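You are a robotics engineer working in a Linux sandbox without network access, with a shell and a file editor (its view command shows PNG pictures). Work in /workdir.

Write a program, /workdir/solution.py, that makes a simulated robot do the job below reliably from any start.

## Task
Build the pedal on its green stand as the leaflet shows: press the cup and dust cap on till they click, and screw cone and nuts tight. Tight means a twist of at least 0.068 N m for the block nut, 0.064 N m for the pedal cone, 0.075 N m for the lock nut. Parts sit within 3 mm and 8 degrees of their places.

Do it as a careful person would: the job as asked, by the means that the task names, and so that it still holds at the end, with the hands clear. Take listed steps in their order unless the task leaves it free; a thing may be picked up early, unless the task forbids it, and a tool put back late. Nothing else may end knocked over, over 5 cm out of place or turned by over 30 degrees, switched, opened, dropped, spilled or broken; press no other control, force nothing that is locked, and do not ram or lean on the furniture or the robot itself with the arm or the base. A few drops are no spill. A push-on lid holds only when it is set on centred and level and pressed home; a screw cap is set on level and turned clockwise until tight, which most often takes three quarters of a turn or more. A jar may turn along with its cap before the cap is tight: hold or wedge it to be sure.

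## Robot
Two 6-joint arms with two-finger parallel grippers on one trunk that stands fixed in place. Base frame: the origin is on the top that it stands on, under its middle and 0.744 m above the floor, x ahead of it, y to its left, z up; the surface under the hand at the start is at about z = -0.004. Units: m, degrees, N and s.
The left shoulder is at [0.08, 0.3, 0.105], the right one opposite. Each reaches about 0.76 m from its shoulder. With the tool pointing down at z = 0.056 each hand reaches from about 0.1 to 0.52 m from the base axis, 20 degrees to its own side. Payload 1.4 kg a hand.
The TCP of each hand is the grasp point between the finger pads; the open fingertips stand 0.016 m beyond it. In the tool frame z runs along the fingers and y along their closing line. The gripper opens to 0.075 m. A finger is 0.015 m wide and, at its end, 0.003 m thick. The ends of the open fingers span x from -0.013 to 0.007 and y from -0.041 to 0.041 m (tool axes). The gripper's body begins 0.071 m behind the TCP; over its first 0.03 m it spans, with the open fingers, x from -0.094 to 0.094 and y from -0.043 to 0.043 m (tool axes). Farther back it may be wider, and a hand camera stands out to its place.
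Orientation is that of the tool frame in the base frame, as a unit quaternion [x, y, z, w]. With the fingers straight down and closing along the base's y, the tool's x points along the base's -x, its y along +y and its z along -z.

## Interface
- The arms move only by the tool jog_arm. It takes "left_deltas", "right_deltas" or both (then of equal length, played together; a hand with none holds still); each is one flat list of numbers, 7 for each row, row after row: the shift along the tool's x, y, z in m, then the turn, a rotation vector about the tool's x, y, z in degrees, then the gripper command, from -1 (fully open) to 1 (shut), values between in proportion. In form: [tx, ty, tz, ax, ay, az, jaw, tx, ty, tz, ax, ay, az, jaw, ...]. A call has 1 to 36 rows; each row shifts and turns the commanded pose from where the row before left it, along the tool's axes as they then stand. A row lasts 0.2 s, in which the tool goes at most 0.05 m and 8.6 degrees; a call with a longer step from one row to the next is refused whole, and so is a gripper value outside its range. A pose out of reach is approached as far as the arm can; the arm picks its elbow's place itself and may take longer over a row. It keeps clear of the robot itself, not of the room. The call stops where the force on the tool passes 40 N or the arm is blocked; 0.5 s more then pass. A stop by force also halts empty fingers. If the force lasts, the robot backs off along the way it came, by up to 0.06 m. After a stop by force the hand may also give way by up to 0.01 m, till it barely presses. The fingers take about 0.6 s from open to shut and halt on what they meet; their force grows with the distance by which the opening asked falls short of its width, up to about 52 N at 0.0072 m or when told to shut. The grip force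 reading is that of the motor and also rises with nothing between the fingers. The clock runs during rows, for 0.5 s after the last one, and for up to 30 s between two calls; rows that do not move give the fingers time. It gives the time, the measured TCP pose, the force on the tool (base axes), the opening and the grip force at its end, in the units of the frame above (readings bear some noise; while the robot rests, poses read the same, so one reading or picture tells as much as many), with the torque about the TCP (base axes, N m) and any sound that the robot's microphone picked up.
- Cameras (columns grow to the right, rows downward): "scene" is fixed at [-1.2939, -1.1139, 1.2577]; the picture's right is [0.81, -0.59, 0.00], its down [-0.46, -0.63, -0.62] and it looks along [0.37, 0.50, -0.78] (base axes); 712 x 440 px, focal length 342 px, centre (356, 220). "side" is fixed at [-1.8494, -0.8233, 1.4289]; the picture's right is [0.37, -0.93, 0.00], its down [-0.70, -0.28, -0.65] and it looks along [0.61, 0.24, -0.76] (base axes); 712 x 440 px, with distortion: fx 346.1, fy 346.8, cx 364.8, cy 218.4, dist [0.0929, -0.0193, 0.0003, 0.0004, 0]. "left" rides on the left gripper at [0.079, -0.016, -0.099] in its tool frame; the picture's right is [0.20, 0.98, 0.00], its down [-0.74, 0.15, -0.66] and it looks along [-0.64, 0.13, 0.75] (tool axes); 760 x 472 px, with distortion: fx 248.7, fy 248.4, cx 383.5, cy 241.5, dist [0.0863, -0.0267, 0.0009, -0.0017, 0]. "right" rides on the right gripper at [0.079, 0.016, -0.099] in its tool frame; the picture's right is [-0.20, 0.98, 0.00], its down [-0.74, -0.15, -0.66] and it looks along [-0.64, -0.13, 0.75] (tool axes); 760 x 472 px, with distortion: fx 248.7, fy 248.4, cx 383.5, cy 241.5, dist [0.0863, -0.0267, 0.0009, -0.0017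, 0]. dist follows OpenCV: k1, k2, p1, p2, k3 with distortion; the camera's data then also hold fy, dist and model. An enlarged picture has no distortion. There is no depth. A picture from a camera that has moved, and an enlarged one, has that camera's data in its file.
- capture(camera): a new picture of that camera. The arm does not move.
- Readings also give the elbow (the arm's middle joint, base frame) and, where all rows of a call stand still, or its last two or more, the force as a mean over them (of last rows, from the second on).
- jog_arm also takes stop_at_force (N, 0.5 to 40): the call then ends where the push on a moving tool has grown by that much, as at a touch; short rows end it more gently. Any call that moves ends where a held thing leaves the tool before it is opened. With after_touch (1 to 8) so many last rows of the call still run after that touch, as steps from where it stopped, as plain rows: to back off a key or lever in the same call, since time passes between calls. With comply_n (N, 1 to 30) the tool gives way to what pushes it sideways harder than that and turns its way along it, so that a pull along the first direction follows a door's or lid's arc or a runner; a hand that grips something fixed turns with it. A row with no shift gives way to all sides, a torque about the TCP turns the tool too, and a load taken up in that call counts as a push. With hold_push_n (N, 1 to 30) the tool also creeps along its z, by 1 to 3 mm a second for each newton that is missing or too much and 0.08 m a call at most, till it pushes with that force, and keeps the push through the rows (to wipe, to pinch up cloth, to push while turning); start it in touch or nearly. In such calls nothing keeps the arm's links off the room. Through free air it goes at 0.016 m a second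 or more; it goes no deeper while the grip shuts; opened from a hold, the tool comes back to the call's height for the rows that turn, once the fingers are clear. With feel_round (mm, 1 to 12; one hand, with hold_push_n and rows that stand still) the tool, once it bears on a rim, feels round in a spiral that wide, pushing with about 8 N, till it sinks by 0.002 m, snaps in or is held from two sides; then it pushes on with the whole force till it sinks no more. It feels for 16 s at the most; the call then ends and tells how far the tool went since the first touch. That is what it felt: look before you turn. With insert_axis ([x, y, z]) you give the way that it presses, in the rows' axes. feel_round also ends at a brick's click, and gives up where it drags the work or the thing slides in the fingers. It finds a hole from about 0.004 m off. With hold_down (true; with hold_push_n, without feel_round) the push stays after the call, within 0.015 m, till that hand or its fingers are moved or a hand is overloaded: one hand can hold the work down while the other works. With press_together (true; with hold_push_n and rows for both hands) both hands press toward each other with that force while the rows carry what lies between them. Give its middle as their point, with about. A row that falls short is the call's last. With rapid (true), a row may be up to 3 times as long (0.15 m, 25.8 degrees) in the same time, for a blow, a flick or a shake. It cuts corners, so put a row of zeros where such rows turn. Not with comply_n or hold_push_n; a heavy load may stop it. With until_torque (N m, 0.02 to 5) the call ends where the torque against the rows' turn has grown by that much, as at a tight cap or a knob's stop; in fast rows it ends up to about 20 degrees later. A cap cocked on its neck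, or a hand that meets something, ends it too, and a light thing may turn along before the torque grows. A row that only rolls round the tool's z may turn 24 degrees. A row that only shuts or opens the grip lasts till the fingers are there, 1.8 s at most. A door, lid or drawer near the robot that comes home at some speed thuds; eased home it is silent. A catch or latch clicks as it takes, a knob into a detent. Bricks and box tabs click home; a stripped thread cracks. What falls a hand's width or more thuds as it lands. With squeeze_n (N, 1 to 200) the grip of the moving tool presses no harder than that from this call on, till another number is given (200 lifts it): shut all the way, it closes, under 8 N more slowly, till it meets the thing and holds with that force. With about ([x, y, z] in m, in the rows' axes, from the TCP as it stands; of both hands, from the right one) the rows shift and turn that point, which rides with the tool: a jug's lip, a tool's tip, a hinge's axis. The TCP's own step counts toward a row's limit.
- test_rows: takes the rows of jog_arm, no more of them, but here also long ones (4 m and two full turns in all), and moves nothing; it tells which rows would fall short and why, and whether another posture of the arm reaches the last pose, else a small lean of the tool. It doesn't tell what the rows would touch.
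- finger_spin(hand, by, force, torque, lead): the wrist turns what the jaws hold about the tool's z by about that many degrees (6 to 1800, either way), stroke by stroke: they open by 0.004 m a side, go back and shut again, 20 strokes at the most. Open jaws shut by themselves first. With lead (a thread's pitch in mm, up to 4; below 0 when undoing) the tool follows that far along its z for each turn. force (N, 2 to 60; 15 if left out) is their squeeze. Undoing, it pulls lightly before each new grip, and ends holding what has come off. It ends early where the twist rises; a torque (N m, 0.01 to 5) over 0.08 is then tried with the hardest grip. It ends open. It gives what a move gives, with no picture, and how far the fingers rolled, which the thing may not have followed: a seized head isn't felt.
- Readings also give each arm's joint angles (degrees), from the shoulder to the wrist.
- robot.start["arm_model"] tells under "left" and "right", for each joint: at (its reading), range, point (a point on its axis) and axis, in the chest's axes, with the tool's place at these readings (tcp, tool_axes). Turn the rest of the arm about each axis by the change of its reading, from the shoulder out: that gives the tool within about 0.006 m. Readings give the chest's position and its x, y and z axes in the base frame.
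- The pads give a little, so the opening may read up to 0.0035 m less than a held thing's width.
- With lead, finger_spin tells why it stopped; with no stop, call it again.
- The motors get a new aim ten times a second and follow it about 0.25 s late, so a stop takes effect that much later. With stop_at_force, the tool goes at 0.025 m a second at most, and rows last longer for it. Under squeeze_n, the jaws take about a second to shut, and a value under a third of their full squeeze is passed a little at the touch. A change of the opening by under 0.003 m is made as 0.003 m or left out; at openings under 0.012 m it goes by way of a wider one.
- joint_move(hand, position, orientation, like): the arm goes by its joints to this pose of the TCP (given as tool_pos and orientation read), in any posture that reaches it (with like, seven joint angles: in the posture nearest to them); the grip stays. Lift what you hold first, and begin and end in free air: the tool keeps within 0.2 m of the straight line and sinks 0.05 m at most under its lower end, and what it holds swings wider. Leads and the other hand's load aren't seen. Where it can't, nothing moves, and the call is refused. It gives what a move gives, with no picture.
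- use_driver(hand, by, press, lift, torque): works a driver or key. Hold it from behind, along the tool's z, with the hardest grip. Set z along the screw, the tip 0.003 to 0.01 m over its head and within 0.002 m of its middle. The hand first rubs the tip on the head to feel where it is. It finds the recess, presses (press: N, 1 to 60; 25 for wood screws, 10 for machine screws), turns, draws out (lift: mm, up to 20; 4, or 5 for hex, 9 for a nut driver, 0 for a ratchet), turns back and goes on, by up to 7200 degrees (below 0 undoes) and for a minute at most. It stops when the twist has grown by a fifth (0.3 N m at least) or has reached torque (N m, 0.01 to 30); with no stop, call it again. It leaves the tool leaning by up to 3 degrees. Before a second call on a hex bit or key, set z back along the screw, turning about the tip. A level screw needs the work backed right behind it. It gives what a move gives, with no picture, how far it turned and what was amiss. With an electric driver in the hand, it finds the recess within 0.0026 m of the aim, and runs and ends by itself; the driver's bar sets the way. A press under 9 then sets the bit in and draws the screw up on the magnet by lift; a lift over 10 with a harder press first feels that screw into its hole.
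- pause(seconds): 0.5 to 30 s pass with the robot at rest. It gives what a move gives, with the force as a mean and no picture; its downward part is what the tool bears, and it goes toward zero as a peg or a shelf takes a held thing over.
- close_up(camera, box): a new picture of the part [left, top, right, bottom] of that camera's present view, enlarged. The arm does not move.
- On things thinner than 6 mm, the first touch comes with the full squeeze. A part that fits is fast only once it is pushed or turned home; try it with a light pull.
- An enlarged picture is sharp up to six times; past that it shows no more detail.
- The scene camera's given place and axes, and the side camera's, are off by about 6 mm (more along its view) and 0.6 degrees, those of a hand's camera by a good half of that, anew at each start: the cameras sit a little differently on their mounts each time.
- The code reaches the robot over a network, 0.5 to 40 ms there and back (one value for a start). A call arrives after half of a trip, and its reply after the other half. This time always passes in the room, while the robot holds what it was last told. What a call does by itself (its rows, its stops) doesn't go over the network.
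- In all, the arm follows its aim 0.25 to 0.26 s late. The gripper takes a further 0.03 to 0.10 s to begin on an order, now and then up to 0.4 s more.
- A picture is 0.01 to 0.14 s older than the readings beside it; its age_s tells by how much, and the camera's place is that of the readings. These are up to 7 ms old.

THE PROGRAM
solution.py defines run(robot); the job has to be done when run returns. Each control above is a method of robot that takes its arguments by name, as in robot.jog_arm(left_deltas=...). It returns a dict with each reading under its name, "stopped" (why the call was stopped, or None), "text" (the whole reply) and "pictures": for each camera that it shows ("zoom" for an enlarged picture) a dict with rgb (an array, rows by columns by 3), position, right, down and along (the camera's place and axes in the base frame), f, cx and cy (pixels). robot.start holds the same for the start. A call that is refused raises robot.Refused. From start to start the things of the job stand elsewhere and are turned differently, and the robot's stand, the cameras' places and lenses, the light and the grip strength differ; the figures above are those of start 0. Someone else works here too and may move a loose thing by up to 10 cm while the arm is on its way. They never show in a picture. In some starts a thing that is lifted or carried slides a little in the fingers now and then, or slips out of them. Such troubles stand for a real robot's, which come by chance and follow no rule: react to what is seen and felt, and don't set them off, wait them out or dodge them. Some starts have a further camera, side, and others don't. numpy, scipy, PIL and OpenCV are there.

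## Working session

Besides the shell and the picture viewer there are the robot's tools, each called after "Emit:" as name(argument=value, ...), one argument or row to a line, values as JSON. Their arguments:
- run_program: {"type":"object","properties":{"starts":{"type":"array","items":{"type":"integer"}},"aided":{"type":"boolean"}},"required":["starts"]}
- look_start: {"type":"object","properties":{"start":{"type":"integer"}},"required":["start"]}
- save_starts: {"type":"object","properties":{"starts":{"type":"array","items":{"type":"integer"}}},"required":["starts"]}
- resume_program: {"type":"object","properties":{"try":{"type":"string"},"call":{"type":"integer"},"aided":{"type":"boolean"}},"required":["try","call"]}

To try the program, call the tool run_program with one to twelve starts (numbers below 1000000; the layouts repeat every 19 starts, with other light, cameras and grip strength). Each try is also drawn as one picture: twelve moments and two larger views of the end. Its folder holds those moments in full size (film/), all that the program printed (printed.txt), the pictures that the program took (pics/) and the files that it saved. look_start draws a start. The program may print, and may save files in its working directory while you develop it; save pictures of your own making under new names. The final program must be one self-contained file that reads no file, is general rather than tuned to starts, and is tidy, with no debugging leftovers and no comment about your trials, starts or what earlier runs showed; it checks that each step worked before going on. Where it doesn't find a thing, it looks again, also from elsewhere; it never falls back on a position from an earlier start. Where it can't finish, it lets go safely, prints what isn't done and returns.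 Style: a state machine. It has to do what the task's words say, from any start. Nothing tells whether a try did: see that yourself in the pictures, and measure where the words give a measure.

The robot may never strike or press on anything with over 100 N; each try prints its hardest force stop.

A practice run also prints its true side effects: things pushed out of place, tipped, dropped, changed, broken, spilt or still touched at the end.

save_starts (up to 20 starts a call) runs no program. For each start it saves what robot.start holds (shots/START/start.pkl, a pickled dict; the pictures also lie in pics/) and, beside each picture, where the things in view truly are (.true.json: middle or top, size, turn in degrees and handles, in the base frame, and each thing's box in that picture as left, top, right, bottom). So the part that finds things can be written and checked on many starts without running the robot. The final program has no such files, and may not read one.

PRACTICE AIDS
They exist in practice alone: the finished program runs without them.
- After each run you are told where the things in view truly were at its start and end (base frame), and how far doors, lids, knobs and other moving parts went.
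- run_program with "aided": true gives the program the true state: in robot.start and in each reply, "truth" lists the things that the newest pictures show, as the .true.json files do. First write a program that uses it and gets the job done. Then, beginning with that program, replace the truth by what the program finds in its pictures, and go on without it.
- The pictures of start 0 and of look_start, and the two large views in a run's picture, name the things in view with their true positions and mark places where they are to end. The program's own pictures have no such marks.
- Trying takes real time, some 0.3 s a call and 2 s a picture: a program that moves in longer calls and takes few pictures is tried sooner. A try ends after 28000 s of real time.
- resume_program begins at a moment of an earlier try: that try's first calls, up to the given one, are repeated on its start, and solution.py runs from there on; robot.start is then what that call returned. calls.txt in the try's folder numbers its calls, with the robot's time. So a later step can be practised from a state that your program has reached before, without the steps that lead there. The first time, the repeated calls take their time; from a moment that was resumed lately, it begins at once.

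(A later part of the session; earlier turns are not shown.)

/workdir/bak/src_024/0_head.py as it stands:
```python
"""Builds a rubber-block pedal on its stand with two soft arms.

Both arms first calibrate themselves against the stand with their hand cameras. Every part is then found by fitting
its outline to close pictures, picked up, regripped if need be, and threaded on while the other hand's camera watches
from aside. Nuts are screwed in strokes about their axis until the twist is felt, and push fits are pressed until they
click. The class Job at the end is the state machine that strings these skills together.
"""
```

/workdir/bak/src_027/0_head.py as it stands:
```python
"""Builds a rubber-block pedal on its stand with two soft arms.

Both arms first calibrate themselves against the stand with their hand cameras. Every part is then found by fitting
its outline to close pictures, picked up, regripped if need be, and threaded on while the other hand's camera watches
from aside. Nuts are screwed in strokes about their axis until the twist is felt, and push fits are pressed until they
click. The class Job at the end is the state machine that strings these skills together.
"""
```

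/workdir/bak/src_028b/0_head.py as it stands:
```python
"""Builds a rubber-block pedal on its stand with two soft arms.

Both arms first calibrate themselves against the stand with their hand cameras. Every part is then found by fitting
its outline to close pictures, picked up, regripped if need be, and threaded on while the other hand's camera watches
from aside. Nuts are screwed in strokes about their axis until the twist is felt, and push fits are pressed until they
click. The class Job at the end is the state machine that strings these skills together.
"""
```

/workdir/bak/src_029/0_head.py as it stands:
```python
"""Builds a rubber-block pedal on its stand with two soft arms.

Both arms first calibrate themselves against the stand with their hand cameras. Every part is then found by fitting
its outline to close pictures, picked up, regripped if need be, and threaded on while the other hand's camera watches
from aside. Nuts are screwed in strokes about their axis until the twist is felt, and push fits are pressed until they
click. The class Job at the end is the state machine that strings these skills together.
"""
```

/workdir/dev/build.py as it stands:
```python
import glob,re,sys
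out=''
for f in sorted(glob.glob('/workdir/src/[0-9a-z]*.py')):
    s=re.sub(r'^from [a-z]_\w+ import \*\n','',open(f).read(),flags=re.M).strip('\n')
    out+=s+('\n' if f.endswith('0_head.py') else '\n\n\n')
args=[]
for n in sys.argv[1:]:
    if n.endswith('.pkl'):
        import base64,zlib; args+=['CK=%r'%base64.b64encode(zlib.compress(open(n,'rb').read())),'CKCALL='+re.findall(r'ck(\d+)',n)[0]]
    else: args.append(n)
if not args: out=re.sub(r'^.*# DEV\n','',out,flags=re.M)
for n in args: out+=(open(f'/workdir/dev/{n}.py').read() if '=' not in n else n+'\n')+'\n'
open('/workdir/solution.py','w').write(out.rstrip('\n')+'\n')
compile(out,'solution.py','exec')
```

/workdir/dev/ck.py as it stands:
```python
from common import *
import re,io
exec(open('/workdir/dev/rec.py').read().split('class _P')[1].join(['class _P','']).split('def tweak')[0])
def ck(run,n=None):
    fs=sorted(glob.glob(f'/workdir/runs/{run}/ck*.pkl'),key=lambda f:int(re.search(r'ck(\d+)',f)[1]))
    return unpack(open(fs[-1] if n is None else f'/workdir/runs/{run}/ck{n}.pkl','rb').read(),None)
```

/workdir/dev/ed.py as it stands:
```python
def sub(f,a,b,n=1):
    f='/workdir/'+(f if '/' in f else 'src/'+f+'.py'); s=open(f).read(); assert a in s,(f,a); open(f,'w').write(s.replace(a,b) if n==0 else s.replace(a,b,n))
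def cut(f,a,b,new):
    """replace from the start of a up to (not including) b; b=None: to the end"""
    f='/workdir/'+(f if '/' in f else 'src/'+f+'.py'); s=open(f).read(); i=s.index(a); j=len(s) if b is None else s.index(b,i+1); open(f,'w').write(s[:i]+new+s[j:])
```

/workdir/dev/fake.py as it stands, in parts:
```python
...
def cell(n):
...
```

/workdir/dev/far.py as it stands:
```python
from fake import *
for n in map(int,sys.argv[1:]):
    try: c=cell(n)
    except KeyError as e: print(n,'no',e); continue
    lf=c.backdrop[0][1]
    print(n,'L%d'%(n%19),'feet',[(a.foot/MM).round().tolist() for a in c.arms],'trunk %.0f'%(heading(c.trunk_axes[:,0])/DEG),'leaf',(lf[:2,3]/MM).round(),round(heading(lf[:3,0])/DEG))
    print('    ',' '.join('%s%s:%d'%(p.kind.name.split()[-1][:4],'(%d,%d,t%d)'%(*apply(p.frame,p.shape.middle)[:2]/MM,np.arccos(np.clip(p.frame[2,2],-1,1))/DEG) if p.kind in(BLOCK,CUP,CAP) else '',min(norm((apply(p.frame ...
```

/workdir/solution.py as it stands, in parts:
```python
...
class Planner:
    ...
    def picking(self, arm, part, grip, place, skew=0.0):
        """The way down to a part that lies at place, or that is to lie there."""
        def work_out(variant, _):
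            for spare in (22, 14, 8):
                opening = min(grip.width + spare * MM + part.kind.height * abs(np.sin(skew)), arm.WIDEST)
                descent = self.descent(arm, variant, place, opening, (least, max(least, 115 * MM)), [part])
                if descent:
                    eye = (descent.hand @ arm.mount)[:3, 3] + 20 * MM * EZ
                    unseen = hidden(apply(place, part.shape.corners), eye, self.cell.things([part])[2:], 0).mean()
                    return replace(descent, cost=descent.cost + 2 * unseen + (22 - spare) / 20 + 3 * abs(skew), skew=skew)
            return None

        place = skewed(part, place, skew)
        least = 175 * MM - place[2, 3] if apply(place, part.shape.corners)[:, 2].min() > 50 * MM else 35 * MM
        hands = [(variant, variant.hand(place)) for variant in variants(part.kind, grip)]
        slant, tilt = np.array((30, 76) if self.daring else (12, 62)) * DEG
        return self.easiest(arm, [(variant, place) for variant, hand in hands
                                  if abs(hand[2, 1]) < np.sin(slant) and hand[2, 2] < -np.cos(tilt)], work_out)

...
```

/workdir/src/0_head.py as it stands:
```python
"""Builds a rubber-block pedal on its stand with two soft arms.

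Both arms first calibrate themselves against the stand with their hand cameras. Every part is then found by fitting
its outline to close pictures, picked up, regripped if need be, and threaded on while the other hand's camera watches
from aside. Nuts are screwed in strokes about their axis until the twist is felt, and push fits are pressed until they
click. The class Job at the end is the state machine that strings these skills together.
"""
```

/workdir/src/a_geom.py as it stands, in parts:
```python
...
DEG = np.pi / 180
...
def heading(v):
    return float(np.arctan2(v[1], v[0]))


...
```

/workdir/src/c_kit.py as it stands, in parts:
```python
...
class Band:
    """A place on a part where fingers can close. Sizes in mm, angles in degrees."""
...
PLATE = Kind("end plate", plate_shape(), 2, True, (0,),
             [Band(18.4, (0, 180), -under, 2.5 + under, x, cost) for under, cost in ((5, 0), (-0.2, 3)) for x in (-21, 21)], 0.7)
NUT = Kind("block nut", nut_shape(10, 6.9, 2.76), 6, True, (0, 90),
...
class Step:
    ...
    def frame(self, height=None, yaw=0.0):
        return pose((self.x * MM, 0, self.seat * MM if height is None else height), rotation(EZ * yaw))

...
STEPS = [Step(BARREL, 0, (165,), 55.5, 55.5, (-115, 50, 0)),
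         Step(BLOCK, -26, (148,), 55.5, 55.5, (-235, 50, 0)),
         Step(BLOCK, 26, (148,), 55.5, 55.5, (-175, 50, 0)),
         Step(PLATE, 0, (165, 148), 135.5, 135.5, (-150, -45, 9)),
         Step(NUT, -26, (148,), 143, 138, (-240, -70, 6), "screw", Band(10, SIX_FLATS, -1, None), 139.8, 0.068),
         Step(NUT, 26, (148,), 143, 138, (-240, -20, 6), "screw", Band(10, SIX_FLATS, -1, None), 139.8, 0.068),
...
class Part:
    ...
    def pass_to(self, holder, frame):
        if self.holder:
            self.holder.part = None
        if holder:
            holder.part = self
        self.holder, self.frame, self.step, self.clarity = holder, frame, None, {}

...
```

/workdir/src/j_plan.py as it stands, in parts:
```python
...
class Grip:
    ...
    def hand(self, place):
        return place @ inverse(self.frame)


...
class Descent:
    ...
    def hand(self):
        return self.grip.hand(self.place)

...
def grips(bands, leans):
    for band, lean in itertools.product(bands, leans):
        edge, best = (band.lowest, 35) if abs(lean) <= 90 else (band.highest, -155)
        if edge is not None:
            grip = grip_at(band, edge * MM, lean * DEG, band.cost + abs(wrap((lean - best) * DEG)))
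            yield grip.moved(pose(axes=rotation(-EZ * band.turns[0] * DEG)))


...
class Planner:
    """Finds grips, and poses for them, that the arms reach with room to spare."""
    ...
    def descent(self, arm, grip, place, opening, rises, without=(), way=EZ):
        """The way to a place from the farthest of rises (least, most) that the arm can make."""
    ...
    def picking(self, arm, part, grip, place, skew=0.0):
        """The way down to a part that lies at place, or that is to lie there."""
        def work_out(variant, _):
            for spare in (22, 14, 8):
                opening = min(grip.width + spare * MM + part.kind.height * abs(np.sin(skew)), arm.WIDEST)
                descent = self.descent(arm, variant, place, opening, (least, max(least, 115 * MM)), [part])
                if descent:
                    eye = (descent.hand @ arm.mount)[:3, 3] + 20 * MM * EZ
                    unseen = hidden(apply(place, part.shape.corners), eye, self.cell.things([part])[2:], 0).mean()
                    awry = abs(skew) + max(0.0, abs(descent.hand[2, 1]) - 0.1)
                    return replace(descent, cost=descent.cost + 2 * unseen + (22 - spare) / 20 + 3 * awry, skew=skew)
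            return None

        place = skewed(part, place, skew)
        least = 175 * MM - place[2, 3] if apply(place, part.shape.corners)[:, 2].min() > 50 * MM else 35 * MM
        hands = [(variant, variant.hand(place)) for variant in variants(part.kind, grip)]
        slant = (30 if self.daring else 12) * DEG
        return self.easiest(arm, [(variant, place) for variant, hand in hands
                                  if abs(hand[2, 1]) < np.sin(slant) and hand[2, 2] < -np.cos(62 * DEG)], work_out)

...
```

```bash
cd /workdir/dev && cat > /tmp/e.py <<'E'
from ed import *
sub('j_plan','''        slant = (30 if self.daring else 12) * DEG
''','''        slant, tilt = np.array((30, 76) if self.daring else (12, 62)) * DEG
''')
sub('j_plan','-np.cos(62 * DEG)]','-np.cos(tilt)]')
sub('j_plan','''max(0.0, abs(descent.hand[2, 1]) - 0.1)''','''max(0.0, abs(descent.hand[2, 1]) - 0.1) + max(0.0, descent.hand[2, 2] + 0.45)''')
E
PYTHONPATH=. python3 /tmp/e.py; export OMP_NUM_THREADS=1 OPENBLAS_NUM_THREADS=1; (PYTHONPATH=.:$PYTHONPATH timeout 550 python3 plans.py 27 204 205 206 208 209 210 > /tmp/p1.txt 2>&1 & PYTHONPATH=.:$PYTHONPATH timeout 550 python3 plans.py 211 212 213 214 215 216 217 219 220 > /tmp/p2.txt 2>&1; wait); cat /tmp/p1.txt /tmp/p2.txt
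```

```text
27 barrel r60(0.9) | block l60(2.3) | block !l138(8.9)[t28 s7 e34 x8] H>r-130(1.0)[t0 s0 e99 x0] 121s | plate !NOPICK 17s | nut l42(2.2) T:l45/45 | nut !l50(1.8)[t30 s0 e50 x0] T:l36/115 | cup l35(0.0) P:l28 | cage l35(0.6) | cone l35(0.0) T:l45/120 | washer l35(0.3) | nut l35(0.1) T:l45/120 | cap l35(0.4) P:l28
204 barrel l35(0.4) | block l35(2.8) | block l125(4.5) H>r-130(0.9) 25s | plate l8(1.4) H>r-145(0.9) 21s | nut l35(0.1) T:l14/115 | nut l35(0.1) T:l21/145 | cup l35(0.0) P:l20 | cage l35(0.6) | cone l35(0.1) T:l21/130 | washer l35(0.3) | nut l35(0.1) T:l21/120 | cap l35(0.0) P:l20
205 barrel l35(0.2) | block r60(0.5) | block l35(2.9) | plate l8(1.0) H>r-130(1.4) 17s | nut l35(0.1) T:l21/140 | nut l35(0.1) T:l21/145 | cup l-150(1.1) H>r35(0.8) P:l20 25s | cage l35(0.6) | cone l35(0.1) T:l21/130 | washer l35(0.2) | nut l35(0.1) T:l21/120 | cap r125(1.6) H>l27(1.1) P:l20
206 barrel l35(0.4) | block r60(0.7) | block l50(0.8) | plate l35(1.3) | nut l35(0.1) T:l28/120 | nut l35(0.2) T:l21/100 | cup r35(0.2) P:r28 | cage r35(0.6) | cone r35(0.1) T:l36/120 | washer l35(0.3) | nut r35(0.1) T:l36/120 | cap r35(0.3) P:l28
208 barrel l35(0.5) | block r60(0.8) | block l50(0.7) | plate l35(1.0) | nut l35(0.1) T:l28/125 | nut l35(0.2) T:l21/95 | cup r35(0.0) P:r28 | cage r35(0.6) | cone r35(0.1) T:l36/120 | washer r35(0.3) | nut l35(0.1) T:l36/120 | cap r35(0.0) P:r28
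211 barrel l35(0.2) | block r50(0.6) | block l42(2.9) | plate l8(1.0) H>r-138(0.9) 20s | nut l35(0.1) T:l14/110 | nut l35(0.1) T:l21/150 | cup l35(0.2) P:l20 | cage l35(0.6) | cone l35(0.1) T:l21/130 | washer l35(0.2) | nut l35(0.1) T:l21/130 | cap r42(1.4) P:l20
212 barrel l42(0.5) | block l50(0.8) | block l42(0.9) | plate l35(1.1) | nut l35(0.4) T:l21/140 | nut l35(0.4) T:l14/135 | cup l35(0.2) P:l20 | cage l35(0.6) | cone l35(0.1) T:l21/140 | washer l35(0.3) | nut l35(0.1) T:l21/130 | cap r-150(0.2) H>l35(0.3) P:l20 25s
213 barrel l42(0.5) | block l50(1.0) | block l42(0.5) | plate l27(1.2) | nut l35(0.3) T:l21/135 | nut l35(0.4) T:l14/135 | cup l35(0.1) P:l20 | cage l35(0.6) | cone l35(0.0) T:l21/140 | washer l35(0.3) | nut l35(0.1) T:l21/130 | cap l35(0.4) P:l20
214 barrel l35(0.2) | block l42(2.7) | block l42(2.7) | plate l8(1.1) H>r-138(0.9) 20s | nut l35(0.1) T:l21/130 | nut l35(0.2) T:l21/135 | cup l35(0.4) P:l20 | cage l35(0.6) | cone l35(0.1) T:l21/120 | washer l35(0.2) | nut l35(0.1) T:l28/130 | cap l35(0.0) P:l20
215 barrel l35(0.4) | block l60(1.1) | block l-120(2.0) | plate l35(1.1) | nut l35(0.1) T:l28/130 | nut l35(0.4) T:l21/120 | cup l35(0.3) P:l20 | cage l35(0.7) | cone r35(0.1) T:l28/130 | washer l35(0.3) | nut r35(0.1) T:l28/120 | cap r35(0.0) P:l20
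216 barrel l35(0.2) | block r60(0.5) | block l35(3.0) | plate l0(0.9) H>r-130(1.1) 21s | nut l35(0.1) T:l21/140 | nut l35(0.2) T:l21/150 | cup r35(0.1) P:l20 | cage l35(0.6) | cone l35(0.1) T:l21/140 | washer l35(0.2) | nut l35(0.1) T:l21/130 | cap r-100(1.6) H>l27(0.6) P:l20 26s
```

```bash
cd /workdir/dev && export OMP_NUM_THREADS=1 OPENBLAS_NUM_THREADS=1; PYTHONPATH=.:$PYTHONPATH python3 far.py 8 27 46 65 84 103 122 198 217 | cut -c1-330; cat why2.py
```

```text
8 L8 feet [[352.0, -311.0, 59.0], [477.0, 276.0, 59.0]] trunk 168 leaf [-54. 243.] -1
     barr:590 bloc(-183,3,t0):620 bloc(-326,-48,t90):727 plat:568 nut:639 nut:659 cup(109,50,t0):430 cage:380 cone:334 wash:363 nut:326 cap(304,52,t0):281
27 L8 feet [[352.0, -311.0, 56.0], [477.0, 276.0, 56.0]] trunk 168 leaf [-54. 243.] -1
     barr:590 bloc(-183,3,t0):620 bloc(-326,-48,t90):727 plat:568 nut:639 nut:659 cup(109,50,t0):430 cage:381 cone:334 wash:363 nut:326 cap(304,52,t0):281
46 L8 feet [[352.0, -311.0, 56.0], [477.0, 276.0, 56.0]] trunk 168 leaf [-54. 243.] -1
     barr:590 bloc(-183,3,t0):620 bloc(-326,-48,t90):727 plat:568 nut:639 nut:659 cup(109,50,t0):430 cage:380 cone:334 wash:363 nut:326 cap(304,52,t0):281
65 L8 feet [[352.0, -311.0, 59.0], [477.0, 276.0, 59.0]] trunk 168 leaf [-54. 243.] -1
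     barr:590 bloc(-183,3,t0):620 bloc(-326,-48,t90):727 plat:568 nut:639 nut:659 cup(109,50,t0):430 cage:380 cone:334 wash:363 nut:326 cap(304,52,t0):281
84 L8 feet [[352.0, -311.0, 52.0], [477.0, 276.0, 52.0]] trunk 168 leaf [-54. 243.] -1
     barr:590 bloc(-183,3,t0):620 bloc(-326,-48,t90):727 plat:568 nut:639 nut:659 cup(109,50,t0):430 cage:380 cone:334 wash:363 nut:326 cap(304,52,t0):281
103 L8 feet [[352.0, -311.0, 54.0], [477.0, 276.0, 54.0]] trunk 168 leaf [-54. 243.] -1
     barr:590 bloc(-183,3,t0):620 bloc(-326,-48,t90):727 plat:568 nut:639 nut:659 cup(109,50,t0):430 cage:380 cone:334 wash:363 nut:326 cap(304,52,t0):281
122 L8 feet [[352.0, -311.0, 57.0], [477.0, 276.0, 57.0]] trunk 168 leaf [-54. 243.] -1
     barr:590 bloc(-183,3,t0):620 bloc(-326,-48,t90):727 plat:568 nut:639 nut:659 cup(109,50,t0):430 cage:381 cone:334 wash:363 nut:326 cap(230,-40,t0):297
198 L8 feet [[-111.0, -344.0, 60.0], [393.0, -17.0, 60.0]] trunk 123 leaf [-53. 249.] 0
     barr:393 bloc(-183,3,t0):354 bloc(-325,-47,t90):366 plat:301 nut:302 nut:348 cup(109,50,t0):291 cage:232 cone:175 wash:283 nut:223 cap(304,53,t0):112
217 L8 feet [[352.0, -311.0, 54.0], [477.0, 276.0, 54.0]] trunk 168 leaf [-54. 243.] -1
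     barr:590 bloc(-183,3,t0):620 bloc(-326,-48,t90):727 plat:567 nut:639 nut:659 cup(109,50,t0):430 cage:381 cone:334 wash:363 nut:326 cap(304,52,t0):281
from ck import *
np.set_printoptions(precision=1,suppress=True,linewidth=170)
j=ck(sys.argv[1],int(sys.argv[2]) if len(sys.argv)>2 else None); c=j.cell; P=j.planner
print('feet',[a.foot/MM for a in c.arms],'leaf',c.backdrop[0][1][:3,3]/MM,heading(c.backdrop[0][1][:3,0])/DEG)
for p in j.candidates():
  print(p.kind.name,apply(p.frame,p.shape.middle)/MM,p.frame[:3,2]); rows=[];nr=0
  for a in c.arms:
   for g in grips(p.kind.bands,P.LEANS+P.ODD_LEANS):
    for v in variants(p.kind,g):
        h=v.hand(p.frame)
        if abs(h[2,1])<.2 and h[2,2]<-np.cos(62*DEG):
            q=a.reach(h)
            if q is None: nr+=1; continue
            b,l=a.hand_bodies(h,g.width+8*MM),a.link_bodies(q); sm=c.small_things([p])
            cl=np.array([clearance(x,y,.05)/MM for x,y in((b[:2],c.floor),(b[2:],c.floor+sm),(b[:2],sm),(b+l,c.furniture),(b,l[:1]))])
            rows.append(((cl-[0,8,.8,12,15]).min(),a.side,'tilt %.0f'%np.degrees(np.arccos(-h[2,2])),(q/DEG).round(),'up',a.reach(shifted(h,.035*EZ),q) is not None,cl))
  print(len(rows),'reachable',nr,'not')
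  for r in sorted(rows,key=lambda r:-r[0])[:4]: print(*r[1:])
```

```bash
cd /workdir/dev && cat > /tmp/q.py <<'E'
from fake import *
np.set_printoptions(precision=1,suppress=True,linewidth=170)
def lean(g): return round(np.degrees(np.arctan2(-g.frame[0,2],-g.frame[2,2])))
for n in (27,217):
  c=cell(n); P=Planner(c)
  for p,s in zip(c.parts[:3],STEPS): p.pass_to(None,s.frame()); p.step=s
  p=c.parts[3]; print(n,heading(p.frame[:3,0])/DEG)
  bands=[*PLATE.bands[:2]]+[Band(28,(t,t+180),-5,7.5,0,1) for t in (-28,-14,0,14,28)]
  for band in bands:
    rows=[]
    for a in c.arms:
      for g in grips([band],range(-60,61,4)):
        for dar in (False,True):
          P.daring=dar; d=P.picking(a,p,g,p.frame)
          if d: rows.append('%s%s%d:%.1f'%('!'*dar,a.side[0],lean(g),d.cost-g.cost)); break
    print(band.width,band.turns,band.x,' '.join(rows))
E
PYTHONPATH=.:$PYTHONPATH python3 /tmp/q.py
```

```text
27 0.0
18.4 (0, 180) -21 
18.4 (0, 180) 21 
28 (-28, 152) 0 l28:1.4 l32:0.7 l36:0.4 l40:0.1 l44:0.3 !l48:0.2
28 (-14, 166) 0 l28:2.2 l32:1.4 l36:0.8 !l40:0.2 !l44:0.3 !l48:0.4
28 (0, 180) 0 
28 (14, 194) 0 
28 (28, 208) 0 !l40:3.1 !l44:2.7
217 0.0
18.4 (0, 180) -21 
18.4 (0, 180) 21 
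28 (-28, 152) 0 l28:1.5 l32:0.8 l36:0.4 l40:0.1 l44:0.3 !l48:0.2
28 (-14, 166) 0 l28:2.4 l32:1.5 l36:0.9 !l40:0.2 !l44:0.3 !l48:0.4
28 (0, 180) 0 
28 (14, 194) 0 
28 (28, 208) 0 !l40:3.3 !l44:2.8
```

```bash
cd /workdir/dev && cat > /tmp/e.py <<'E'
from ed import *
sub('c_kit','''for x in (-21, 21)], 0.7)''','''for x in (-21, 21)], 0.7,
             last_resorts=[Band(28, (turn, turn + 180), -5, 7.5, cost=1) for turn in (-28, -14, 14, 28)])''')
E
PYTHONPATH=. python3 /tmp/e.py; ./go 1300 "217 1 0" "204 2 1"
```

```text
# sim217
barrel  set_u121 find81 pick20 put_o35 check0 [212 257s 84w 83c p76]
tread block  pick37 put_o29 check0 [277 323s 100w 98c p94]
tread block  pick0 <Impasse(no arm can take the tread block p94> recov3 find15 pick36 put_o0 regri29 put_o39 check0 [381 445s 251w 248c p122]
end plate  pick0 <Impasse(no arm can take the end plate p122> recov3 find16 pick27 put_o40 check0 [454 531s 269w 266c p140]
block nut  pick30 put_o20 check0 fix358 [805 939s 319w 315c p211]
block nut  pick0 <Impasse(no arm can take the block nut p211> recov3 find13 pick38 put_o28 check0 fix219 [1011 1240s 361w 357c p256]
cup  pick35 put_o46 check0 fix!snap 26 [1135 1347s 383w 378c p290]
ball cage  pick24 put_o29 check10 [1202 1410s 402w 397c p310]
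cone  pick18 put_o19 check0 fix257 [1405 1704s 442w 436c p357]
washer  pick35 put_o18 check0 [1466 1757s 458w 452c p377]
lock nut  pick39 put_o19 check0 fix268 [1705 2083s 502w 495c p432]
dust cap  pick37 put_o28 check0 fix!snap 27 [1805 2175s 523w 516c p462]
 finis11 <END p462> [1815 2186s 523w 516c p462]
clock 2185.500000000149 wall 522.9424591064453 [('barrel', (55.5), False), ('tread block', (55.5), False), ('tread block', (55.5), False), ('end plate', (135.5), False), ('block nut', (138.0), np.True_), ('block nut', (138.0), np.True_), ('cup', (132.0), True), ('ball cage', (141.0), False), ('cone', (144.7), np.True_), ('washer', (154.6), False), ('lock nut', (156.5), np.True_), ('dust cap', (140.2), True)]
# sim204
barrel  set_u125 find39 pick31 put_o31 check0 [199 226s 74w 74c p74]
tread block  pick23 put_o29 check0 [250 278s 92w 91c p94]
tread block  pick0 <Impasse(no arm can take the tread block p94> recov3 find15 pick28 put_o0 regri{slide tread block}{slide tread block}{slide tread block}44 put_o43 check0 [361 411s 261w 257c p124]
end plate  pick25 put_o0 regri28 put_o32 check0 [438 496s 298w 293c p152]
block nut  pick25 put_o23 check0 fix{moved cup [ 0.15 -}{moved cup [ 0.14 -}275 [678 819s 333w 328c p205]
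block nut  pick21 put_o19 check0 fix220 [857 1079s 363w 357c p247]
cup  pick3 <the cup is not where it was p249> recov4 find17 pick20 put_o24 check0 fix!snap 33 [951 1180s 389w 383c p278]
ball cage  pick21 put_o29 check11 [1019 1241s 408w 402c p299]
cone  pick37 put_o20 check0 fix252 [1233 1550s 443w 436c p347]
washer  pick32 put_o19 check0 [1298 1601s 458w 451c p369]
lock nut  pick27 put_o24 check0 fix242 [1505 1894s 492w 485c p415]
dust cap  pick31 put_o24 check0 fix!snap 33 [1605 1982s 512w 504c p445]
 finis10 <END p445> [1615 1992s 512w 504c p445]
clock 1991.8000000002298 wall 511.83455777168274 [('barrel', (55.5), False), ('tread block', (55.5), False), ('tread block', (55.5), False), ('end plate', (135.5), False), ('block nut', (138.0), np.True_), ('block nut', (138.0), np.True_), ('cup', (132.0), True), ('ball cage', (141.0), False), ('cone', (144.7), np.True_), ('washer', (154.6), False), ('lock nut', (156.5), np.True_), ('dust cap', (140.2), True)]
```

```bash
cd /workdir && cp -r src bak/src_032 && python3 dev/build.py rec WALL_LIMIT=13500 && df -h /workdir | tail -1 && du -sh runs
```

```text
/dev/vda        252G   16G   66G  19% /
14G	runs
```

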